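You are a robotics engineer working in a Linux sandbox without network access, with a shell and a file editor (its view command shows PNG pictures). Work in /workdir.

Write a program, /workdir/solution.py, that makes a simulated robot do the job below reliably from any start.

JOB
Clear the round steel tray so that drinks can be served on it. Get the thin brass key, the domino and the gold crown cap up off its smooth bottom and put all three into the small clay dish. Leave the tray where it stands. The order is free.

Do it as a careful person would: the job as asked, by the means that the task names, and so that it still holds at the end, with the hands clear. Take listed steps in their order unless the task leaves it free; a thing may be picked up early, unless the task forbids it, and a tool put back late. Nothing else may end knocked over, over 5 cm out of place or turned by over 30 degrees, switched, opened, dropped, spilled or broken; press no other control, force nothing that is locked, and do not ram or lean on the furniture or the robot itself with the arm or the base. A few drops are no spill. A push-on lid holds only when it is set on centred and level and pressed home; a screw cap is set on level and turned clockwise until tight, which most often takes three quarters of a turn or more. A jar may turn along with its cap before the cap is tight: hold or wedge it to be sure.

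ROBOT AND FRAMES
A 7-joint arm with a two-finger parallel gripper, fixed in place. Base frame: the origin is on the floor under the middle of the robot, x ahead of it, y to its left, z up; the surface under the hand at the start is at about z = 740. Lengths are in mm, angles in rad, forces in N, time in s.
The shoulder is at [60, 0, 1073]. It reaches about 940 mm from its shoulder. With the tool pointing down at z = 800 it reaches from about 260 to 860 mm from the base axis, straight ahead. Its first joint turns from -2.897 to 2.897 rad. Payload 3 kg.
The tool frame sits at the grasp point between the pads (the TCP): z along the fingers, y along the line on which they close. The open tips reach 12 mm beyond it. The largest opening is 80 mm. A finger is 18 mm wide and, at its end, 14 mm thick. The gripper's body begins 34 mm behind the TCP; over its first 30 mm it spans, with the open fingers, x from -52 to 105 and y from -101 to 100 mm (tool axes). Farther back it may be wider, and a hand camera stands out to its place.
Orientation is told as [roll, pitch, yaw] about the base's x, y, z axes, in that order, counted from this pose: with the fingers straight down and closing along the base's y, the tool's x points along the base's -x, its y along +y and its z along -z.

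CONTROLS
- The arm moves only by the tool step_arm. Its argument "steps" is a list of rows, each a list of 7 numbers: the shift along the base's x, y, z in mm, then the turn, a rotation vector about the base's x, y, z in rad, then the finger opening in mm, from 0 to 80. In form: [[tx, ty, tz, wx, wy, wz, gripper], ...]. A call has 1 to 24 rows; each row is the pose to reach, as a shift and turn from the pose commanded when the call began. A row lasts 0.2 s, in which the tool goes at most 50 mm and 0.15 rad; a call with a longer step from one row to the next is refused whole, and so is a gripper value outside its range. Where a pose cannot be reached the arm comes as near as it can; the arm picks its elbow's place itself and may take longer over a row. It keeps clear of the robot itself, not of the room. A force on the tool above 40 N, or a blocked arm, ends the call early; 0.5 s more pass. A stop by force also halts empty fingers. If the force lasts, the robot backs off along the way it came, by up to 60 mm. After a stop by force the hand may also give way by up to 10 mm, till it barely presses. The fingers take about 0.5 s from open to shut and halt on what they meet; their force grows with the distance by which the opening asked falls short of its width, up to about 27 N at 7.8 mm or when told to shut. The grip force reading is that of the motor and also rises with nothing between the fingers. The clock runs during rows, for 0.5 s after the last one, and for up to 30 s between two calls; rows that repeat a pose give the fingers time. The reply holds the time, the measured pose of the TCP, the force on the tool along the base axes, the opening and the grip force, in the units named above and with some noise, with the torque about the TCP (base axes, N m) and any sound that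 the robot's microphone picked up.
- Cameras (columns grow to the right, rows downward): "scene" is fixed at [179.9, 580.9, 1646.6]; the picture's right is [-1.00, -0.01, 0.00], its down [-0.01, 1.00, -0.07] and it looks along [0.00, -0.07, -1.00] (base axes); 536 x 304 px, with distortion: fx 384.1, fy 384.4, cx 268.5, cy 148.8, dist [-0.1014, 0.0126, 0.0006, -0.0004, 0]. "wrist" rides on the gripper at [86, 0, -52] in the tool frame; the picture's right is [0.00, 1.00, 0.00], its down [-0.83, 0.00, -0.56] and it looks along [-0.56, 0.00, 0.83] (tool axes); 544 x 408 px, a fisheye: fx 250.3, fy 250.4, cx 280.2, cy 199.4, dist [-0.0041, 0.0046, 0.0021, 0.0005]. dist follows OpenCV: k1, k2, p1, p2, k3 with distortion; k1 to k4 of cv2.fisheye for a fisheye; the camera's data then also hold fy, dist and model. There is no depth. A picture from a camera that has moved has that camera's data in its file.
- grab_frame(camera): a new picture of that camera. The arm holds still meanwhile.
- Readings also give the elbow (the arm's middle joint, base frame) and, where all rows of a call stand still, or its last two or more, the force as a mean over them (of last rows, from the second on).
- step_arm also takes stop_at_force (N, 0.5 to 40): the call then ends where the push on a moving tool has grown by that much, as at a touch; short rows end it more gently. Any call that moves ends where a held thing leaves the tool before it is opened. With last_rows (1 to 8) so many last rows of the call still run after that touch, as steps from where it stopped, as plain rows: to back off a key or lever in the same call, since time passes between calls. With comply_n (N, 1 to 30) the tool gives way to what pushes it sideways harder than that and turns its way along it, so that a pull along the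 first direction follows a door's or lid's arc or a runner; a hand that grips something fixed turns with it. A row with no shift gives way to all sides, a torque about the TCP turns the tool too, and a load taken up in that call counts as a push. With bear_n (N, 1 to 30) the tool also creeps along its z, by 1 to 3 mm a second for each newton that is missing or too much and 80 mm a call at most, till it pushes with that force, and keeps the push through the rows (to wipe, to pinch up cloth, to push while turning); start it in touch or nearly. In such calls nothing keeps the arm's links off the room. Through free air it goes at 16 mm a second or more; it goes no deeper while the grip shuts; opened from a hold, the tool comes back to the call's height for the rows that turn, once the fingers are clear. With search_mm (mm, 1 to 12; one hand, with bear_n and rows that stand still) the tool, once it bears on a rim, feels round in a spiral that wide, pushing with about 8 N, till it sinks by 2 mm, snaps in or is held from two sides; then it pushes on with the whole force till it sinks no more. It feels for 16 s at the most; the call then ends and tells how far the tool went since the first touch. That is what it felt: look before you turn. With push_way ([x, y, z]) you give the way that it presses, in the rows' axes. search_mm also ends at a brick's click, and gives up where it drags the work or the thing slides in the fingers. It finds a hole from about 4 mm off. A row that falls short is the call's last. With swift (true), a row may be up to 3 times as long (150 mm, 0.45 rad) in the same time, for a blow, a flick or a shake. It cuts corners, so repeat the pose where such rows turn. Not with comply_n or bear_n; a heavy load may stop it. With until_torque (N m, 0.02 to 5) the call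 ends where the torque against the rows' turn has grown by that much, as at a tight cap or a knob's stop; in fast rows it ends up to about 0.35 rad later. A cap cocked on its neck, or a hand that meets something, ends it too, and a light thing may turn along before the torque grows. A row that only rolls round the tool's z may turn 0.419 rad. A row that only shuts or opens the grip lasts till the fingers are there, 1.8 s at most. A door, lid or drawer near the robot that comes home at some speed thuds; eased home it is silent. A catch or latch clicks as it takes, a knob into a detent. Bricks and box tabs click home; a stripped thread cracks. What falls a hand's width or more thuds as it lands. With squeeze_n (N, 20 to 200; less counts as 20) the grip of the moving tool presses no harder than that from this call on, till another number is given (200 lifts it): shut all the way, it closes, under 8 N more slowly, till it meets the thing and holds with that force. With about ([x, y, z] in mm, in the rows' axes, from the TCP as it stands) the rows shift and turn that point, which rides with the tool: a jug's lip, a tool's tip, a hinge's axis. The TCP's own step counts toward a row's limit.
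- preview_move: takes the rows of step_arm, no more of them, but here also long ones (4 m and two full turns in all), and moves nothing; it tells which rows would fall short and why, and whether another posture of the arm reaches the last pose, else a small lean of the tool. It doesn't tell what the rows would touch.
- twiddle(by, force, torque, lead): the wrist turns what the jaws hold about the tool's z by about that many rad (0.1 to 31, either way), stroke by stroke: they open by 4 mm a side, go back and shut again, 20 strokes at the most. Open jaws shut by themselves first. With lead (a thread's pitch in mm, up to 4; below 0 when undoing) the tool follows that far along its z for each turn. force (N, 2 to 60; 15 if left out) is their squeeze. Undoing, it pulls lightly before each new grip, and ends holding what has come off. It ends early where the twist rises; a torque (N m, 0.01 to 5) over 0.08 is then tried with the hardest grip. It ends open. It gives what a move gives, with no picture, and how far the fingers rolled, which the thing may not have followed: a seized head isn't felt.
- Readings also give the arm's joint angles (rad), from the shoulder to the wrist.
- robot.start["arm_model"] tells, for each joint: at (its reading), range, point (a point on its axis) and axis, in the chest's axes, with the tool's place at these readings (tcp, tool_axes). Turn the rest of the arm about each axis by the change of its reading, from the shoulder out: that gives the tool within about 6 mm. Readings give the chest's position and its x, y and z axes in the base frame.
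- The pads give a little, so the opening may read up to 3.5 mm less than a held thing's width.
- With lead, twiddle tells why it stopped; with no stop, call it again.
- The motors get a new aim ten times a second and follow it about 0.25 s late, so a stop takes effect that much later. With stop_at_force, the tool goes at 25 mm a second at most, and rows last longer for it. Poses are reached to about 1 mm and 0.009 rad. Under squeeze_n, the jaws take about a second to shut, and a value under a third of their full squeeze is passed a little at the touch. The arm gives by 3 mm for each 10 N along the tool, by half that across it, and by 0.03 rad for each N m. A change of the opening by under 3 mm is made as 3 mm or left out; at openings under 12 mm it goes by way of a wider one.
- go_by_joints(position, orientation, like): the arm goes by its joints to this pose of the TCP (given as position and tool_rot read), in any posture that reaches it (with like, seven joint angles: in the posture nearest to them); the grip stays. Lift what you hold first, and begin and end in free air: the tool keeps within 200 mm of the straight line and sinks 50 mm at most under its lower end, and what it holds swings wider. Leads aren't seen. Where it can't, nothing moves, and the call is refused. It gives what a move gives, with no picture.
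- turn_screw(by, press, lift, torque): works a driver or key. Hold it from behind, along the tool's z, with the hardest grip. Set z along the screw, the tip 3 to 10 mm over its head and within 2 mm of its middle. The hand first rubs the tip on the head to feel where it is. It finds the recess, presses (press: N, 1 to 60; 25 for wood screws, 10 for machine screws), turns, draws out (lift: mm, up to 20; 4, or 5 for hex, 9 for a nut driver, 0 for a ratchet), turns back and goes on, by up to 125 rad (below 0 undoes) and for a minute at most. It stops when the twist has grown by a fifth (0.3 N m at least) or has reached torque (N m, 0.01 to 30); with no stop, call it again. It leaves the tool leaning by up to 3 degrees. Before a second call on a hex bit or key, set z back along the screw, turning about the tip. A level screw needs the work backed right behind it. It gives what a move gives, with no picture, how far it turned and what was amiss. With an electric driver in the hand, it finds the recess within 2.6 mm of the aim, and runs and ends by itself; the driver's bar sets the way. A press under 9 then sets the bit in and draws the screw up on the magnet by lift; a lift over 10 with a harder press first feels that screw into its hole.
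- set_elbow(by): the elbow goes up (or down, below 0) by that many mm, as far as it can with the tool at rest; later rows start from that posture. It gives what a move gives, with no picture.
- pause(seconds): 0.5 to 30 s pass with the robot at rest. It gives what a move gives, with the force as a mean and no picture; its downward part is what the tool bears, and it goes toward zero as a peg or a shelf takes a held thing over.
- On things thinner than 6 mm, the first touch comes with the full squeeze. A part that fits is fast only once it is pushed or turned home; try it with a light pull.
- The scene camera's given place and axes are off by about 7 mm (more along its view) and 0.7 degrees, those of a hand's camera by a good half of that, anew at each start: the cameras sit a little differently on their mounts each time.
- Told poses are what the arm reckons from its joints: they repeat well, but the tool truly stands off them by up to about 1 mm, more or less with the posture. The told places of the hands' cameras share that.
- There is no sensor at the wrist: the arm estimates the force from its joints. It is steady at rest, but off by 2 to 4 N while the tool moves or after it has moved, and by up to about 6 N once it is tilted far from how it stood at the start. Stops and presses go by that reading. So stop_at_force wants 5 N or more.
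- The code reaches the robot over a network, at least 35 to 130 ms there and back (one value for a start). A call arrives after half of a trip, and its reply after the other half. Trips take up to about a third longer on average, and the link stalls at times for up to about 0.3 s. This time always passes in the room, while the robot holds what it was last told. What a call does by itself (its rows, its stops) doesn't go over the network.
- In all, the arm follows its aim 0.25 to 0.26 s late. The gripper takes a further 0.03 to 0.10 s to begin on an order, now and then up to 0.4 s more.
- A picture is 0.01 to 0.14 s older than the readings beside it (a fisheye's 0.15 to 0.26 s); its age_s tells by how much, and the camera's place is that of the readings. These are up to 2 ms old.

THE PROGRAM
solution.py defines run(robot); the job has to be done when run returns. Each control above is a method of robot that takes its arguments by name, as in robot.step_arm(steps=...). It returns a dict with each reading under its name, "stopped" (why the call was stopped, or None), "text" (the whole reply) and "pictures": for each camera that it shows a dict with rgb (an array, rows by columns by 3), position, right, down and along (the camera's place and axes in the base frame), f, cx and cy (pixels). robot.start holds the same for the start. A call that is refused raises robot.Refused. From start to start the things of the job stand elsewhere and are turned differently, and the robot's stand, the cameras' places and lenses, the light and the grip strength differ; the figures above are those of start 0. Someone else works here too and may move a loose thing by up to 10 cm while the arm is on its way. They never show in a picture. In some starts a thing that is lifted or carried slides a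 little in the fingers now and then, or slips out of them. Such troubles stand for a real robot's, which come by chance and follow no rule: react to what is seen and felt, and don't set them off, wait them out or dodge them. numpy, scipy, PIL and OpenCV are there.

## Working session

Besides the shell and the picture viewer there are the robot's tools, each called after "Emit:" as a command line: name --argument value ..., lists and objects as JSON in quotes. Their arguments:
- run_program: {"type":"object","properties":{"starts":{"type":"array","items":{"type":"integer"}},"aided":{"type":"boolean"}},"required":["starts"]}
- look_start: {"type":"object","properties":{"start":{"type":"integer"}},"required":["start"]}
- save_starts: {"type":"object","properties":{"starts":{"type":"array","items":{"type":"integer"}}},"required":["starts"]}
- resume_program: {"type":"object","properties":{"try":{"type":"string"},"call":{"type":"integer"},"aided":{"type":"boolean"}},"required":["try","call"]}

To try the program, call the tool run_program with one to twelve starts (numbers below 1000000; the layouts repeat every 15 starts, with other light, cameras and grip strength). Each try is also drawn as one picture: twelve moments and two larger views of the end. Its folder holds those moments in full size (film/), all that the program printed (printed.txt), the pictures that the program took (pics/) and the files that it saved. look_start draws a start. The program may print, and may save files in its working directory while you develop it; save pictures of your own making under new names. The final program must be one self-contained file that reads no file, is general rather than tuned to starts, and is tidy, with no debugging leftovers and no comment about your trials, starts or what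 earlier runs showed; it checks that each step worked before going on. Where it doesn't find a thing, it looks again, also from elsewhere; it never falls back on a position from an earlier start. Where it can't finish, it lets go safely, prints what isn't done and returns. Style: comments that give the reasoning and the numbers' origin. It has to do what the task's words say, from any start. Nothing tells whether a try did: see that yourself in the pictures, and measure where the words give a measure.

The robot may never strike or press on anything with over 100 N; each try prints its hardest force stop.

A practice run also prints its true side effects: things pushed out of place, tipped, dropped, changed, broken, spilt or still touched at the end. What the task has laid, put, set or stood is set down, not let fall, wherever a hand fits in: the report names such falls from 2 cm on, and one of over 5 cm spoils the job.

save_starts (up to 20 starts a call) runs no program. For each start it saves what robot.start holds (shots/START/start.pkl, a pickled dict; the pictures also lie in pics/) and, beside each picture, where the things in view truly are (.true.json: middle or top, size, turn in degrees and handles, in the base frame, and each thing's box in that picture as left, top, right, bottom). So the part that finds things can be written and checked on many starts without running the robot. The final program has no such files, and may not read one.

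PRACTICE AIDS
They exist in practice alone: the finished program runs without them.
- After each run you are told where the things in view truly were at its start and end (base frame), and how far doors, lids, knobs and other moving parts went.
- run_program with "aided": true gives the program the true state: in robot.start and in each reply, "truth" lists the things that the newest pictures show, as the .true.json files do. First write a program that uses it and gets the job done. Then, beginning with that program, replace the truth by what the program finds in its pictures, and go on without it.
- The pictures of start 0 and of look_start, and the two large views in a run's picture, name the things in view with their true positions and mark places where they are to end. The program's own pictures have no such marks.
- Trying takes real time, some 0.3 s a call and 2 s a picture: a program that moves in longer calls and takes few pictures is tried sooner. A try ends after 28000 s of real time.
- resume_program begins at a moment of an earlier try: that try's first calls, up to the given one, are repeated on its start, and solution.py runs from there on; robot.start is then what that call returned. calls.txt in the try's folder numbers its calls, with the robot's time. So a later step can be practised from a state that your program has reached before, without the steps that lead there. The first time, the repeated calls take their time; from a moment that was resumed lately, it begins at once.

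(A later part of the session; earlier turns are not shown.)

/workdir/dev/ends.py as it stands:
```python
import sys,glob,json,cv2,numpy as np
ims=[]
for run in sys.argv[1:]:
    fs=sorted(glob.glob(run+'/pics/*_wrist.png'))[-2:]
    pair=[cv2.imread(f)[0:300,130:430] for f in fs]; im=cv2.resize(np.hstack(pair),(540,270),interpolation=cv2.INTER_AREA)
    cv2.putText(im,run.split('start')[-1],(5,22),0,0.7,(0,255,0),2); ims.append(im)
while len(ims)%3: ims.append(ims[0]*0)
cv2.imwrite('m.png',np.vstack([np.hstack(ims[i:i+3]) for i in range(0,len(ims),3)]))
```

```bash
cd /workdir; python3 -m pyflakes dev/main.py 2>&1 | head; awk 'length>110{print FILENAME": "FNR": "length}' dev/main.py; diff dev/main_v14.py dev/main.py | grep '^>' | cut -c3-; sed -n '/def transfer/,$p' dev/main.py; cmp dev/main.py solution.py && echo same
```

```text
python3.13: No module named pyflakes
# The fingertips pass 13 mm over each rim: room for a thing that has slid down in the grip
# by its own thickness, while one that slips out falls less than 5 cm into the dish.
OVER_TRAY, OVER_DISH = TABLE + 59, TABLE + 48
# Shut this far past a thing's width, the jaws press with about 20 N, but cannot follow a
# sliding cap through and snap it onto its edge.
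PINCH = 3
        # A pinch reads about 20 N and free fingers nothing, unless they are shut on each other.
        self.holding = reply['grip_force'] > 8 and self.width > 1.5
            # 6 N is just over the error of the force; the rows are shortest where the touch is due.
            heights = (*range(12, 3, -2), *range(3, -5, -1))
            self.send([pose + up(height) for height in heights], stop_at_force=6)
        self.tried = []             # sightings that the hand has gone for
        if rough.score <= 0:
            return rough
        found = best_of(match(picture, shape, rough.xy, 8, z) for shape in THINGS[name])
        # A part of one thing may pass for another; the place goes to the one that fits best.
        rivals = (match(picture, shape, found.xy, 30, z)
                  for other, shapes in THINGS.items() if other != name for shape in shapes)
        if any(rival.score > found.score and rival.gap(np.array([[*found.xy, z]])) < 2 for rival in rivals):
            return replace(found, score=0)
        return found
        """Look for what should be in the dish; from other sides too, if glare or shade hides it."""
        expected, self.confirmed = {*self.placed, *sought}, set()
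            for name in expected - self.confirmed:
            if self.confirmed >= expected:
        """Look for every thing, even those thought to be in the dish: the tray must end bare."""
        for name in THINGS:
    def dish_still_there(self):
        """From so low, glare may hide its colour and the rim's edges, 5 apart, may be mixed up."""
        seen = match(self.picture(), replace(DISH, colour=None), self.dish, 130, TABLE)
        return distance(seen.xy, self.dish) < 8

        arm.send([*way, end, end + up(10)])     # the next look tells how far it came
        arm.rise(OVER_TRAY)
        """The fingers must press on something, and on nothing much wider than the thing."""
        if not self.arm.holding or self.arm.width > width + 2:
    def bring_over_dish(self, thing, grasp, width, last_look):
        """Carry the thing over the first free place in the dish that is in reach."""
        for _, pose, laid in self.places(thing, grasp, width + LET_GO)[:12]:
            if self.arm.can_reach(pose + up(45), pose):
                self.carry(pose)
                self.check_hold(thing.shape.name, width)
                if last_look and not self.dish_still_there():
                    raise Trouble('the dish is not where it was seen')
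                return pose, laid
        raise Trouble('no place in the dish is in reach')
        arm.grip(width - PINCH)
            place, laid = self.bring_over_dish(thing, grasp, width, last_look)
        arm.rise(OVER_TRAY)
        arm.grip(arm.opening)
        if arm.holding:
        self.tried.append(thing)
        if plans and failures < 2:
            self.transfer(thing, plans, last_look)
        else:
            self.drag(thing, last_look)
        """How often the hand has gone for the thing at the place where it still lies."""
                   for old in self.tried)
            self.inspect_dish()
                self.withdraw(OVER_TRAY)
    def withdraw(self, tips=TABLE + 150):
        """Set down what the fingers may still hold, and rise clear of everything."""
        if arm.holding:
        arm.rise(tips)
    def transfer(self, thing, plans, last_look):
        """Pinch the thing up and set it down in the dish."""
        arm, name = self.arm, thing.shape.name
        _, grasp, opening, width = self.hover(plans, thing, last_look)
        arm.grip(opening)
        if abs(arm.touch(grasp)) > 2:           # the key is only 2.4 thick
            raise Trouble(f'the fingers did not get down beside the {name}')
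        arm.grip(width - PINCH)
        try:
            self.check_hold(name, width)
        except Trouble:
            arm.grip(opening)
            raise
        try:
            arm.rise(OVER_TRAY)
            self.check_hold(name, width)
            place, laid = self.bring_over_dish(thing, grasp, width, last_look)
            if arm.touch(place) > 12:           # more than on top of another thing
                raise Trouble(f'the {name} did not get down into the dish')
            self.check_hold(name, width)
        except Trouble:
            self.give_up_hold(name, grasp)
            raise
        self.release(width)
        self.placed[name], self.clues[name] = laid, laid.xy
        arm.rise(OVER_TRAY)

    def give_up_hold(self, name, grasp):
        """Put back what the fingers still hold, or else note where it was lost."""
        arm = self.arm
        arm.grip(arm.opening)
        if arm.holding:
            arm.rise(OVER_TRAY)
            arm.go(np.r_[grasp[:2], OVER_TRAY + TIPS[2], grasp[3:]], 25)
            arm.touch(grasp)
            self.release(arm.width)
        else:
            self.clues[name] = arm.pose[:2]

    def fetch_one(self):
        """Move a thing into the dish, or toward being grasped.

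        The key goes first, as it is the hardest to fit in later; then what can be grasped as
        it lies, which makes room for drawing the rest clear. What has failed waits its turn.
        """
        choices = [(self.failures(thing), name != 'key', self.grasps(thing), thing)
                   for name, thing in sorted(self.lying.items())]
        failures, _, plans, thing = min(choices, key=lambda choice: (*choice[:2], not choice[2]))
        # Seen in the same place after a failed try, it needs no last look from a worse angle.
        last_look = not failures
        self.tried.append(thing)
        if plans and failures < 2:
            self.transfer(thing, plans, last_look)
        else:
            self.drag(thing, last_look)

    def failures(self, thing):
        """How often the hand has gone for the thing at the place where it still lies."""
        return sum(old.shape.name == thing.shape.name and distance(old.xy, thing.xy) < 4
                   for old in self.tried)

    def clear_tray(self):
        self.calibrate()
        for _ in range(16):         # three rounds do it; the rest are for drags and slips
            self.inspect_dish()
            self.inspect_tray()
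            for name in THINGS:
                if name not in {*self.confirmed, *self.lying, *self.lost} and not self.search(name):
                    self.lost.add(name)
            if not self.lying:
                return
            try:
                self.fetch_one()
            except Trouble as trouble:
                print(f'Looking again: {trouble}.')
                self.withdraw(OVER_TRAY)
        raise Trouble('too many tries')

    def withdraw(self, tips=TABLE + 150):
        """Set down what the fingers may still hold, and rise clear of everything."""
        arm = self.arm
        if arm.holding:
            arm.touch(np.r_[arm.pose[:2], self.support(arm.pose[:2]) + TIPS[2], arm.pose[3:]])
            self.release(arm.width)
        arm.rise(tips)


def run(robot):
    job = Job(robot)
    for step in (job.clear_tray, job.withdraw):
        try:
            step()
        except (Trouble, robot.Refused) as trouble:
            print(f'Stopped: {trouble}.')
    if job.missing():
        print('Not done, as not seen in the dish:', ', '.join(job.missing()) + '.')
    else:
        print('Done: the key, the domino and the crown cap lie in the dish.')
same
```

Emit:
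run_program --starts '[3012,3013,3014,3015,3016,3017,3018,3019,3020,3021,3022,3023]'

```text
start 3012: the program ran to its end; ended at 194 s after 114 calls; force stops 0; side effects: none; picture: runs/024_start3012/film.png
truly, at the start (base frame, mm): domino middle [121.0, 818.0, 749.0], turned 45.0 degrees; small clay dish middle [227.0, 513.0, 757.0], turned -147.0 degrees; crown cap middle [206.0, 805.0, 748.0], turned 45.0 degrees; door key middle [164.0, 733.0, 745.0], turned 45.0 degrees; round tray middle [156.0, 783.0, 763.0], turned 45.0 degrees
truly, at the end (base frame, mm): domino middle [225.0, 544.0, 751.0], turned -83.0 degrees; small clay dish middle [227.0, 513.0, 757.0], turned -147.0 degrees; crown cap middle [254.0, 504.0, 750.0], turned -23.0 degrees; door key middle [212.0, 503.0, 747.0], turned 38.0 degrees; round tray middle [156.0, 784.0, 763.0], turned 45.0 degrees
Done: the key, the domino and the crown cap lie in the dish.

start 3013: the program ran to its end; ended at 184 s after 112 calls; force stops 0; side effects: none; picture: runs/024_start3013/film.png
truly, at the start (base frame, mm): domino middle [310.0, 791.0, 749.0], turned 45.0 degrees; small clay dish middle [565.0, 596.0, 757.0], turned 28.0 degrees; crown cap middle [396.0, 778.0, 748.0], turned 45.0 degrees; door key middle [353.0, 707.0, 745.0], turned 45.0 degrees
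truly, at the end (base frame, mm): domino middle [566.0, 619.0, 751.0], turned 29.0 degrees; small clay dish middle [565.0, 596.0, 757.0], turned 28.0 degrees; crown cap middle [586.0, 570.0, 750.0], turned 84.0 degrees; door key middle [544.0, 592.0, 747.0], turned 16.0 degrees; round tray middle [347.0, 756.0, 763.0], turned 45.0 degrees
Looking again: the fingertips did not meet the crown cap.
Done: the key, the domino and the crown cap lie in the dish.

start 3014: the program ran to its end; ended at 201 s after 117 calls; force stops 0; side effects: none; picture: runs/024_start3014/film.png
truly, at the start (base frame, mm): domino middle [75.0, 793.0, 749.0], turned 45.0 degrees; small clay dish middle [381.0, 602.0, 757.0], turned 170.0 degrees; crown cap middle [161.0, 780.0, 748.0], turned 45.0 degrees; door key middle [118.0, 709.0, 745.0], turned 45.0 degrees
truly, at the end (base frame, mm): domino middle [384.0, 631.0, 751.0], turned -94.0 degrees; small clay dish middle [381.0, 602.0, 757.0], turned 170.0 degrees; crown cap middle [405.0, 586.0, 750.0], turned -50.0 degrees; door key middle [365.0, 593.0, 747.0], turned 27.0 degrees; round tray middle [111.0, 758.0, 763.0], turned 45.0 degrees
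Done: the key, the domino and the crown cap lie in the dish.

start 3015: the program ran to its end; ended at 141 s after 89 calls; force stops 0; side effects: none; picture: runs/024_start3015/film.png
truly, at the start (base frame, mm): domino middle [167.0, 701.0, 749.0], turned 45.0 degrees; small clay dish middle [318.0, 429.0, 757.0], turned -106.0 degrees; crown cap middle [252.0, 688.0, 748.0], turned 45.0 degrees; door key middle [209.0, 617.0, 745.0], turned 45.0 degrees; round tray middle [202.0, 666.0, 763.0], turned 45.0 degrees
truly, at the end (base frame, mm): domino middle [321.0, 462.0, 751.0], turned -96.0 degrees; small clay dish middle [318.0, 429.0, 757.0], turned -106.0 degrees; crown cap middle [340.0, 414.0, 750.0], turned -37.0 degrees; door key middle [301.0, 424.0, 747.0], turned 24.0 degrees; round tray middle [202.0, 667.0, 763.0], turned 45.0 degrees
Done: the key, the domino and the crown cap lie in the dish.

start 3016: the program ran to its end; ended at 146 s after 87 calls; force stops 0; side effects: none; picture: runs/024_start3016/film.png
truly, at the start (base frame, mm): domino middle [43.0, 665.0, 749.0], turned 45.0 degrees; small clay dish middle [449.0, 396.0, 757.0], turned -158.0 degrees; crown cap middle [129.0, 652.0, 748.0], turned 45.0 degrees; door key middle [86.0, 581.0, 745.0], turned 45.0 degrees; round tray middle [79.0, 630.0, 763.0], turned 45.0 degrees
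truly, at the end (base frame, mm): domino middle [461.0, 425.0, 751.0], turned -109.0 degrees; small clay dish middle [449.0, 396.0, 757.0], turned -158.0 degrees; crown cap middle [466.0, 375.0, 750.0], turned -61.0 degrees; door key middle [433.0, 393.0, 747.0], turned 10.0 degrees; round tray middle [78.0, 631.0, 763.0], turned 45.0 degrees
Done: the key, the domino and the crown cap lie in the dish.

start 3017: the program ran to its end; ended at 141 s after 86 calls; force stops 0; side effects: none; picture: runs/024_start3017/film.png
truly, at the start (base frame, mm): domino middle [173.0, 766.0, 749.0], turned 45.0 degrees; small clay dish middle [429.0, 566.0, 757.0], turned -55.0 degrees; crown cap middle [258.0, 753.0, 748.0], turned 45.0 degrees; door key middle [215.0, 682.0, 745.0], turned 45.0 degrees; round tray middle [208.0, 731.0, 763.0], turned 45.0 degrees
truly, at the end (base frame, mm): domino middle [432.0, 598.0, 751.0], turned -98.0 degrees; small clay dish middle [429.0, 566.0, 757.0], turned -55.0 degrees; crown cap middle [448.0, 550.0, 750.0], turned -53.0 degrees; door key middle [410.0, 561.0, 747.0], turned 20.0 degrees; round tray middle [208.0, 731.0, 763.0], turned 45.0 degrees
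Done: the key, the domino and the crown cap lie in the dish.

start 3018: the program ran to its end; ended at 159 s after 96 calls; force stops 0; side effects: none; picture: runs/024_start3018/film.png
truly, at the start (base frame, mm): domino middle [124.0, 673.0, 749.0], turned 45.0 degrees; small clay dish middle [282.0, 375.0, 757.0], turned -99.0 degrees; crown cap middle [210.0, 660.0, 748.0], turned 45.0 degrees; door key middle [167.0, 589.0, 745.0], turned 45.0 degrees; round tray middle [160.0, 638.0, 763.0], turned 45.0 degrees
truly, at the end (base frame, mm): domino middle [256.0, 395.0, 751.0], turned -36.0 degrees; small clay dish middle [282.0, 375.0, 757.0], turned -99.0 degrees; crown cap middle [279.0, 350.0, 750.0], turned -96.0 degrees; door key middle [298.0, 385.0, 747.0], turned -156.0 degrees; round tray middle [159.0, 638.0, 763.0], turned 45.0 degrees
Looking again: the key is not where it was seen.
Done: the key, the domino and the crown cap lie in the dish.

start 3019: the program ran to its end; ended at 149 s after 87 calls; force stops 0; side effects: none; picture: runs/024_start3019/film.png
truly, at the start (base frame, mm): domino middle [29.0, 651.0, 749.0], turned 45.0 degrees; small clay dish middle [321.0, 285.0, 757.0], turned 34.0 degrees; crown cap middle [115.0, 638.0, 748.0], turned 45.0 degrees; door key middle [72.0, 567.0, 745.0], turned 45.0 degrees
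truly, at the end (base frame, mm): domino middle [328.0, 313.0, 751.0], turned -108.0 degrees; small clay dish middle [321.0, 285.0, 757.0], turned 34.0 degrees; crown cap middle [338.0, 264.0, 750.0], turned -44.0 degrees; door key middle [300.0, 280.0, 747.0], turned 13.0 degrees; round tray middle [64.0, 617.0, 763.0], turned 45.0 degrees
Done: the key, the domino and the crown cap lie in the dish.

start 3020: the program ran to its end; ended at 166 s after 100 calls; force stops 0; side effects: none; picture: runs/024_start3020/film.png
truly, at the start (base frame, mm): domino middle [112.0, 663.0, 749.0], turned 45.0 degrees; small clay dish middle [457.0, 437.0, 757.0], turned 25.0 degrees; crown cap middle [197.0, 650.0, 748.0], turned 45.0 degrees; door key middle [154.0, 579.0, 745.0], turned 45.0 degrees
truly, at the end (base frame, mm): domino middle [460.0, 459.0, 752.0], turned -77.0 degrees; small clay dish middle [457.0, 437.0, 757.0], turned 25.0 degrees; crown cap middle [474.0, 416.0, 750.0], turned -47.0 degrees; door key middle [437.0, 432.0, 747.0], turned 16.0 degrees; round tray middle [145.0, 630.0, 763.0], turned 45.0 degrees
Looking again: the key is not held (opening 19.7 mm).
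Done: the key, the domino and the crown cap lie in the dish.

start 3021: the program ran to its end; ended at 160 s after 99 calls; force stops 0; side effects: none; picture: runs/024_start3021/film.png
truly, at the start (base frame, mm): domino middle [49.0, 600.0, 749.0], turned 45.0 degrees; small clay dish middle [257.0, 364.0, 757.0], turned -3.0 degrees; crown cap middle [134.0, 587.0, 748.0], turned 45.0 degrees; door key middle [91.0, 516.0, 745.0], turned 45.0 degrees; round tray middle [84.0, 565.0, 763.0], turned 45.0 degrees
truly, at the end (base frame, mm): domino middle [257.0, 395.0, 751.0], turned -94.0 degrees; small clay dish middle [257.0, 364.0, 757.0], turned -3.0 degrees; crown cap middle [277.0, 350.0, 750.0], turned -34.0 degrees; door key middle [237.0, 355.0, 747.0], turned 25.0 degrees; round tray middle [84.0, 565.0, 763.0], turned 45.0 degrees
Looking again: the fingers did not get down beside the key.
Done: the key, the domino and the crown cap lie in the dish.

start 3022: the program ran to its end; ended at 140 s after 87 calls; force stops 0; side effects: none; picture: runs/024_start3022/film.png
truly, at the start (base frame, mm): domino middle [83.0, 634.0, 749.0], turned 45.0 degrees; small clay dish middle [357.0, 429.0, 757.0], turned -63.0 degrees; crown cap middle [168.0, 621.0, 748.0], turned 45.0 degrees; door key middle [125.0, 550.0, 745.0], turned 45.0 degrees; round tray middle [118.0, 599.0, 763.0], turned 45.0 degrees
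truly, at the end (base frame, mm): domino middle [362.0, 462.0, 751.0], turned -100.0 degrees; small clay dish middle [357.0, 429.0, 757.0], turned -63.0 degrees; crown cap middle [376.0, 414.0, 750.0], turned -40.0 degrees; door key middle [339.0, 426.0, 747.0], turned 23.0 degrees; round tray middle [118.0, 600.0, 763.0], turned 45.0 degrees
Done: the key, the domino and the crown cap lie in the dish.

start 3023: the program ran to its end; ended at 209 s after 120 calls; force stops 0; side effects: none; picture: runs/024_start3023/film.png
truly, at the start (base frame, mm): domino middle [86.0, 782.0, 749.0], turned 45.0 degrees; small clay dish middle [510.0, 492.0, 757.0], turned -42.0 degrees; crown cap middle [172.0, 769.0, 748.0], turned 45.0 degrees; door key middle [129.0, 697.0, 745.0], turned 45.0 degrees; round tray middle [122.0, 747.0, 763.0], turned 45.0 degrees
truly, at the end (base frame, mm): domino middle [516.0, 521.0, 751.0], turned -107.0 degrees; small clay dish middle [510.0, 492.0, 757.0], turned -42.0 degrees; crown cap middle [526.0, 473.0, 750.0], turned -48.0 degrees; door key middle [490.0, 488.0, 747.0], turned 11.0 degrees; round tray middle [121.0, 748.0, 763.0], turned 45.0 degrees
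Looking again: the key is not held (opening 19.4 mm).
Done: the key, the domino and the crown cap lie in the dish.
```

```bash
cd /workdir && cmp solution.py dev/main.py && echo same && wc -l solution.py && ls runs | tail -15 && python3 dev/ends.py runs/024_start30* && ls -la m.png
```

```text
same
967 solution.py
023_start13
023_start4
023_start6
024_start3012
024_start3013
024_start3014
024_start3015
024_start3016
024_start3017
024_start3018
024_start3019
024_start3020
024_start3021
024_start3022
024_start3023
-rw-r--r-- 1 agent agent 2197534 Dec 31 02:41 m.png
```

```bash
cd /workdir && cat solution.py | head -420
```

```text
"""Clear the steel tray: put the key, the domino and the crown cap into the clay dish.

The scene camera shows roughly where the tray and the dish stand. The wrist camera,
calibrated on the tray's two circles, does the rest: things are found by their outlines,
since the tray mirrors the room and colour alone would mislead. Each thing is pinched with
the hand upright and the fingertips on the surface, carried low and set down by touch.
What lies too far off or too tight for that is first drawn clear under a fingertip.

Lengths are in mm and angles in rad. A pose is [x, y, z, yaw, pitch] of the TCP; a positive
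pitch leans the fingers toward the camera's side. Sizes and profiles were measured on the
things themselves; those of the hand come from the robot's description and its pictures.
"""
from contextlib import suppress
from dataclasses import dataclass, replace
from itertools import product

import cv2
import numpy as np
from scipy.optimize import least_squares
from scipy.spatial.transform import Rotation

TABLE = 740                 # from the task; every descent ends by touch
TRAY_FLOOR, DISH_FLOOR = TABLE + 4, TABLE + 6
FLANGE = TABLE + 41         # middle of the tray's broad, sloping brim
# Walls as (radii, heights over the table), taken at their tightest.
TRAY_WALL = ((90, 113, 143, 151), (4, 37, 46, 46))
DISH_WALL = ((56, 62, 70), (6, 35, 35))
# The fingertips pass 13 mm over each rim: room for a thing that has slid down in the grip
# by its own thickness, while one that slips out falls less than 5 cm into the dish.
OVER_TRAY, OVER_DISH = TABLE + 59, TABLE + 48

DOWN = np.diag([-1.0, 1.0, -1.0])       # the tool's axes at zero yaw and pitch
CAMERA = np.array([86, 0, -52])         # the wrist camera in the tool frame
# Yaws are counted from the bearing off the shoulder and stay within the last joint's
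# 166 degrees. The camera then looks back from beyond the hand, with the least glare.
TURNS = np.radians(np.arange(160, -81, -15))
BEST_TURN = np.radians(150)
SPARE_REACH = 14            # nearer to full stretch the arm no longer holds its path
# Shut this far past a thing's width, the jaws press with about 20 N, but cannot follow a
# sliding cap through and snap it onto its edge.
PINCH = 3
LET_GO = 6                  # opening by this much frees a thing from the pads' give
LEAST_GAP = 2               # about the error of a calibrated sighting

# Scores of an outline: about 0.5 in plain view, 0.1 for what chance edges make of it.
SURE, FAINT = 0.25, 0.15


class Trouble(Exception):
    """A step did not work; the caller looks again and decides anew."""


# ---------------------------------------------------------------- geometry

def unit(angle):
    return np.stack([np.cos(angle), np.sin(angle)], axis=-1)


def turned(points, angle):
    c, s = np.cos(angle), np.sin(angle)
    x, y = points[..., 0], points[..., 1]
    return np.stack([c * x - s * y, s * x + c * y], axis=-1)


def distance(a, b):
    return np.linalg.norm(a[..., :2] - b[..., :2], axis=-1)


def grid(xs, ys, zs):
    return np.array(np.meshgrid(xs, ys, zs), float).reshape(3, -1).T


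def up(height):
    return np.array([0, 0, height, 0, 0])


def tool_axes(pose):
    return Rotation.from_euler('yz', [pose[4], pose[3]]).as_matrix() @ DOWN


def in_room(points, pose):
    return pose[:3] + points @ tool_axes(pose).T


def resting_pose(points, spot, xy, z, yaw, pitch):
    """The pose that has the tool's `spot` over xy and the lowest of its `points` at z."""
    axes = tool_axes([0, 0, 0, yaw, pitch])
    return np.array([*(xy - axes[:2] @ spot), z - (points @ axes[2]).min(), yaw, pitch])


def wall_gap(points, middle, wall):
    """The least distance from the points to a round wall, counted solid down to the table."""
    radii = np.arange(wall[0][0], wall[0][-1] + 1)
    above = points[:, 2:] - TABLE - np.interp(radii, *wall)
    return np.hypot(distance(points, middle)[:, None] - radii, np.maximum(above, 0)).min()


# The underside of the gripper's body, its shoulders, the block behind it and the camera.
BODY = np.vstack([grid([-14, 14], np.linspace(-90, 90, 19), [-34]),
                  grid([-24, 24], np.linspace(-101, 101, 19), [-43]),
                  grid([-52, -36], [-22, 0, 22], [-46]),
                  grid([67, 86, 105], [-18, 0, 18], [-34])])
TIPS = np.array([0, 0, 12])


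def fingers(opening):
    """Points on the fingers, which are 18 wide and thicken from 14 to 25 toward the hand."""
    levels = ((12, (0, 7, 14)), (2, (0, 14)), (-8, (17,)), (-18, (25,)))
    return np.vstack([grid([-9, 0, 9], np.outer([-1, 1], opening / 2 + np.array(out)).ravel(), [z])
                      for z, out in levels])


# ---------------------------------------------------------------- the things

def circle(radius, count, x=0.0):
    """An outline: rows of x, y and the direction outward."""
    angle = np.arange(count) * 2 * np.pi / count
    return np.c_[unit(angle) * radius + [x, 0], angle]


def rounded_box(a, b, corner):
    rows = [(x, b, np.pi / 2) for x in np.linspace(corner - a, a - corner, int(a - corner))]
    rows += [(a, y, 0) for y in np.linspace(corner - b, b - corner, int(b - corner))]
    inset = corner * (1 - np.sqrt(0.5))
    rows += [(a - inset, side * (b - inset), side * np.pi / 4) for side in (-1, 1)]
    return np.vstack([rows, np.array(rows) * [-1, -1, 1] + [0, 0, np.pi]])


def ramp(value, low, high):
    return np.clip((value - low) / (high - low), 0, 1)


# Colours go by ratios of the channels, which light and shade change little.
def goldness(rgb):
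    log = np.log(rgb + 10)
    return ramp(2 * log[..., 1] - log[..., 0] - log[..., 2], 0.08, 0.28)


def whiteness(rgb):
    return ramp(rgb[..., 2] / (rgb[..., 0] + 10), 0.22, 0.38) * ramp(rgb[..., 2], 15, 35)


def redness(rgb):
    return ramp(np.log((rgb[..., 0] + 10) / (rgb[..., 1] + 10)), 0.3, 0.5)


@dataclass(frozen=True, eq=False)
class Shape:
    """One way in which a thing can lie."""
    name: str
    outlines: tuple         # pairs of a height over the support and the outline there
    period: int = 0         # degrees after which it looks the same; 0 if it is round
    colour: object = None
    spot: float = 0         # radius of the patch that has this colour
    height: float = 0
    parts: tuple = ()       # what it covers, as (back end, front end, half width) of each part
    grips: tuple = ()       # pairs of the hand's yaw against the thing and the width there


# The key's origin is the middle of its bow, the only part with sides square enough to pinch.
KEY_OUTLINE = np.vstack([rounded_box(11.2, 11.3, 5), circle(2.9, 14, -4.1),
                         *(grid([15, 20, 25, 30], [4 * side], [side * np.pi / 2]) for side in (-1, 1))])
CAP_GRIPS = tuple((yaw, 33) for yaw in np.arange(24) * np.pi / 12)
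KEY = Shape('key', ((2.4, KEY_OUTLINE),), 360, goldness, 10,
            2.4, ((-11.5, 11.5, 11.5), (11.5, 38, 4.5)), ((0, 22.5), (np.pi, 22.5)))
DOMINO = Shape('domino', ((10, rounded_box(22, 11, 1.5)),), 180, whiteness, 10,
               10, ((-22, 22, 11),), ((0, 22), (np.pi, 22), (np.pi / 2, 44), (-np.pi / 2, 44)))
DOMINO_ON_EDGE = Shape('domino', ((22, rounded_box(22, 5, 1.5)),), 180, whiteness, 4,
                       22, ((-22, 22, 5),), ((0, 10), (np.pi, 10)))
# By the light, the cap shows its skirt or only its crown; upturned, it shows its rim.
CAP = Shape('crown cap', ((5, circle(15.6, 48)),), 0, goldness, 13, 8, ((-16.5, 16.5, 16.5),), CAP_GRIPS)
CAPS = (CAP, *(replace(CAP, outlines=((8, circle(radius, 48)),)) for radius in (14.4, 16.3)))
THINGS = {'key': (KEY,), 'domino': (DOMINO, DOMINO_ON_EDGE), 'crown cap': CAPS}

TRAY = Shape('tray', ((4.5, circle(96.8, 120)), (44.6, circle(149, 120))))
DISH = Shape('dish', ((34, np.vstack([circle(69, 90), circle(64, 90)])),), 0, redness, 55)


@dataclass(frozen=True, eq=False)
class Sighting:
    shape: Shape
    xy: np.ndarray
    z: float                # height of what it lies on
    yaw: float = 0
    score: float = 0

    def footprint(self):
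        """Points on its underside."""
        flat = np.vstack([grid(np.linspace(back, front, 6), [-half, 0, half], [0])
                          if self.shape.period else circle(half, 24)
                          for back, front, half in self.shape.parts])
        return np.c_[self.xy + turned(flat, self.yaw), np.full(len(flat), self.z)]

    def gap(self, points):
        """The least distance from the points to this thing; below 0 inside it."""
        local = turned(points[:, :2] - self.xy, -self.yaw)
        above = points[:, 2] - self.z - self.shape.height
        gaps = []
        for back, front, half in self.shape.parts:
            if self.shape.period:
                out = np.abs(local - [(back + front) / 2, 0]) - [(front - back) / 2, half]
                beside = np.linalg.norm(np.maximum(out, 0), axis=1) + np.minimum(out.max(axis=1), 0)
            else:
                beside = np.linalg.norm(local, axis=1) - half
            gaps.append(np.where(above > 0, np.maximum(beside, above), beside).min())
        return min(gaps)


# ---------------------------------------------------------------- seeing

class Picture:
    """A camera's picture. `hand` lists polygons in the room that hide what is behind them."""

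    def __init__(self, data, hand=(), error=np.zeros(6)):
        self.data, self.hand = data, hand
        self.rgb = np.asarray(data['rgb'], np.float32)
        self.correct(error)

    def correct(self, error):
        """Allow for the mount's error: a shift and a turn in the camera's own axes."""
        told = np.array([self.data[axis] for axis in ('right', 'down', 'along')], float)
        self.position = self.data['position'] + error[:3] @ told
        self.axes = Rotation.from_rotvec(error[3:]).as_matrix() @ told

    def project(self, points):
        """Pixels of points in the room, by OpenCV's two lens models."""
        x, y, z = np.moveaxis((points - self.position) @ self.axes.T, -1, 0)
        data, k = self.data, self.data['dist']
        if data.get('model') == 'fisheye':
            off_axis = np.hypot(x, y) + 1e-9
            angle = np.arctan2(off_axis, z)
            scale = angle * np.polyval([*k[::-1], 1], angle ** 2) / off_axis
            u, v = x * scale, y * scale
        else:
            x, y = x / np.maximum(z, 1), y / np.maximum(z, 1)
            r2 = np.minimum(x * x + y * y, 2)   # the polynomial folds back far outside the frame
            scale = np.polyval([k[4], k[1], k[0], 1], r2)
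            u = x * scale + 2 * k[2] * x * y + k[3] * (r2 + 2 * x * x)
            v = y * scale + k[2] * (r2 + 2 * y * y) + 2 * k[3] * x * y
        return np.stack([data['cx'] + data['f'] * u, data['cy'] + data['fy'] * v], axis=-1)

    def aim(self):
        """Where the line of sight meets the table."""
        return (self.position + self.axes[2] * (TABLE - self.position[2]) / self.axes[2, 2])[:2]

    def open_part(self):
        """A mask without the hand and the black corners outside a fisheye's image circle."""
        mask = np.ones(self.rgb.shape[:2], np.uint8)
        if self.data.get('model') == 'fisheye':
            v, u = np.indices(mask.shape)
            mask[np.hypot(u - self.data['cx'], v - self.data['cy']) > mask.shape[1] / 2] = 0
        for part in self.hand:
            cv2.fillPoly(mask, [self.project(part).round().astype(np.int32)], 0)
        return cv2.erode(mask, np.ones((7, 7), np.uint8), borderValue=0)

    def sample(self, pixels):
        """The colours at these pixels, and which of them are in plain view."""
        pixels = pixels.astype(np.float32)
        rgb = cv2.remap(self.rgb, pixels, None, cv2.INTER_LINEAR, borderMode=cv2.BORDER_REPLICATE)
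        return rgb, cv2.remap(self.open_part(), pixels, None, cv2.INTER_NEAREST) > 0


def hand_in_view(pose, opening):
    """The gripper's body and fingers as the wrist camera sees them."""
    across = np.linspace(-110, 110, 23)
    body = np.vstack([grid([19], across, [-34]), grid([45], -across, [-80])])
    finger = np.array([(9, 14, 13), (9, -1, 13), (-9, -1, 13), (-10, -1, -8), (-11, 4, -34),
                       (11, 28, -34), (10, 26, -16)]) + [0, opening / 2, 0]
    return [in_room(part, pose) for part in (body, finger, finger * [1, -1, 1])]


def edge_field(rgb, seen):
    """Edges as vectors at twice their angle, so it doesn't matter which side is the darker.

    Each is scaled by the strongest edge close by plus the grain: a dim edge in the shade
    counts nearly as much as one in the sun.
    """
    log = np.log(cv2.GaussianBlur(rgb, (0, 0), 1.0) + 25)
    slope = cv2.Sobel(log, cv2.CV_32F, 1, 0) + 1j * cv2.Sobel(log, cv2.CV_32F, 0, 1)
    field = (slope * slope).sum(axis=2) * seen
    strength = np.abs(field)
    grain = 4 * np.median(strength[seen]) + 1e-3
    field /= cv2.dilate(strength, np.ones((5, 5), np.uint8)) + grain
    return cv2.GaussianBlur(np.dstack([field.real, field.imag]).astype(np.float32), (0, 0), 0.8)


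def colour_weight(rgb, seen, shape, pixel):
    """For each place, how well the patch around it has the shape's colour."""
    size = 2 * int(shape.spot / pixel) + 1
    disc = cv2.getStructuringElement(cv2.MORPH_ELLIPSE, (size, size)).astype(np.float32)
    coloured = shape.colour(cv2.GaussianBlur(rgb, (0, 0), 1.5)) * seen
    share = cv2.filter2D(coloured, -1, disc) / (cv2.filter2D(seen.astype(np.float32), -1, disc) + 1)
    return ramp(share, 0.1, 0.45)       # pips, holes and glare take up to half of the patch


def outline_scores(field, outline, yaw):
    """How well the outline, given in pixels, lies on edges at each place of the field."""
    size = int(np.hypot(*outline[:, :2].T).max()) + 2
    kernel = np.zeros((2 * size + 1, 2 * size + 1, 2), np.float32)
    u, v = (turned(outline, yaw) + size).round().astype(int).T
    np.add.at(kernel, (v, u), unit(2 * (outline[:, 2] + yaw)) / len(outline))
    return sum(cv2.filter2D(field[..., i], -1, kernel[..., i], borderType=cv2.BORDER_CONSTANT)
               for i in (0, 1))


def pose_scores(field, outline, poses, sides):
    """The same for a list of places and yaws, counting so many of the four sides, the weakest."""
    yaw = poses[:, 2:]
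    where = (poses[:, None, :2] + turned(outline, yaw)).astype(np.float32)
    edges = cv2.remap(field, where, None, cv2.INTER_LINEAR)
    fit = (edges * unit(2 * (outline[:, 2] + yaw))).sum(axis=2)
    side = np.round(outline[:, 2] / (np.pi / 2)) % 4
    return np.sort([fit[:, side == k].mean(axis=1) for k in range(4)], axis=0)[:sides].mean(axis=0)


def match(picture, shape, middle, radius, z, allowed=None):
    """The best sighting of the shape within `radius` of `middle`, lying at the height z.

    The picture is redrawn as seen from straight above at each outline's height; there the
    outline has its true size and only shifts and turns.
    """
    size = max(np.hypot(*outline[:, :2].T).max() for _, outline in shape.outlines)
    away = np.linalg.norm(picture.position - [*middle, z])
    pixel = max(0.9 * away / picture.data['f'], 0.6, size / 90)     # about the camera's own
    half = int((radius + size) / pixel) + 4
    xy = middle + (np.dstack(np.indices((2 * half + 1,) * 2)[::-1]) - half) * pixel
    layers = []
    for height, outline in shape.outlines:
        plane = np.dstack([xy, np.full(xy.shape[:2], z + height)])
        rgb, seen = picture.sample(picture.project(plane))
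        if not seen.any():
            return Sighting(shape, middle, z)
        layers.append((edge_field(rgb, seen), outline / [pixel, pixel, 1]))
    weight = np.float32(distance(xy, middle) <= radius) / len(layers)
    if allowed:
        weight *= allowed(xy)
    if shape.colour:
        weight *= colour_weight(rgb, seen, shape, pixel)

    # A highlight or a shadow can pass for two sides of a small thing, but not for the others.
    sides = 2 if shape.name in THINGS else 4
    step = 6                # degrees; the ends of a thing are then a pixel or two off at most
    near = np.linspace(-1, 1, 9)

    def refined(u, v, yaw):
        poses = grid(u + 1.5 * near, v + 1.5 * near, yaw + np.radians(step * near) if shape.period else 0)
        scores = weight[v, u] * sum(pose_scores(*layer, poses, sides) for layer in layers)
        best = poses[scores.argmax()]
        return Sighting(shape, middle + (best[:2] - half) * pixel, z, best[2], scores.max())

    peaks = []
    for yaw in np.radians(np.arange(0, shape.period or 1, step)):
        scores = weight * sum(outline_scores(*layer, yaw) for layer in layers)
        for _ in range(2):
            v, u = map(int, np.unravel_index(scores.argmax(), scores.shape))
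            peaks.append((scores[v, u], u, v, yaw))
            cv2.circle(scores, (u, v), int(size / pixel), 0, -1)
    return best_of(refined(*peak[1:]) for peak in sorted(peaks)[-20:])


def best_of(sightings):
    return max(sightings, key=lambda sighting: sighting.score)


def mount_error(pictures, tray):
    """The wrist camera's error on its mount, from pictures of the tray from several poses.

    Only the right error puts the tray's two circles on their edges in all of them at once.
    """
    rings = np.vstack([np.c_[outline[:, :2], np.full(len(outline), TABLE + height)]
                       for height, outline in TRAY.outlines])
    along = np.c_[turned(rings, np.pi / 2) / 100, np.zeros(len(rings))]

    def sightings(error):
        for picture in pictures:
            picture.correct(error)
        return [match(picture, TRAY, tray, 40, TABLE) for picture in pictures]

    def edge_points(picture, xy):
        """The steepest change within 2.5 px across each point of the circles."""
        points = rings + [*xy, 0]
        pixels = picture.project(points)
        across = turned(picture.project(points + along) - pixels, np.pi / 2)
        across /= np.linalg.norm(across, axis=1, keepdims=True)
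        offsets = np.linspace(-3.25, 3.25, 27)
        rgb, seen = picture.sample(pixels[:, None] + offsets[:, None] * across[:, None])
        log = np.log(cv2.GaussianBlur(rgb, (13, 1), 3) + 25)
        change = np.linalg.norm(log[:, 6:] - log[:, :-6], axis=2)
        peak = change.argmax(axis=1)
        good = seen.all(axis=1) & (peak > 0) & (peak < 20) & (change.max(axis=1) > 0.06)
        return rings[good], across[good], (pixels + offsets[peak + 3, None] * across)[good]

    def misfit(guess, edges):
        # The mount is off by about 4 mm and 0.007 rad; doubled, as the edges err together.
        misses = [2 * guess[:3] / 4, 2 * guess[3:6] / 0.007]
        for picture, (points, across, pixels) in zip(pictures, edges):
            picture.correct(guess[:6])
            miss = ((picture.project(points + [*guess[6:], 0]) - pixels) * across).sum(axis=1)
            misses.append(0.7 * np.arcsinh(miss / 0.7))     # reflections count for little
        return np.concatenate(misses)

    # An error along the view changes the circles' size, so it is scanned for first.
    error = max((np.array([0, 0, depth, 0, 0, 0.0]) for depth in range(-15, 16, 3)),
                key=lambda error: sum(seen.score for seen in sightings(error)))
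    for _ in range(3):
        found = sightings(error)
        edges = [edge_points(picture, seen.xy) for picture, seen in zip(pictures, found)]
        error = least_squares(misfit, np.r_[error, found[-1].xy], x_scale='jac', args=(edges,)).x[:6]
    found = sightings(error)
    if any(seen.score < FAINT or distance(seen.xy, found[-1].xy) > 3 for seen in found):
        raise Trouble('the views of the tray do not agree')
    return error


# ---------------------------------------------------------------- moving

class Arm:
    def __init__(self, robot):
        self.robot = robot
        start = robot.start
```

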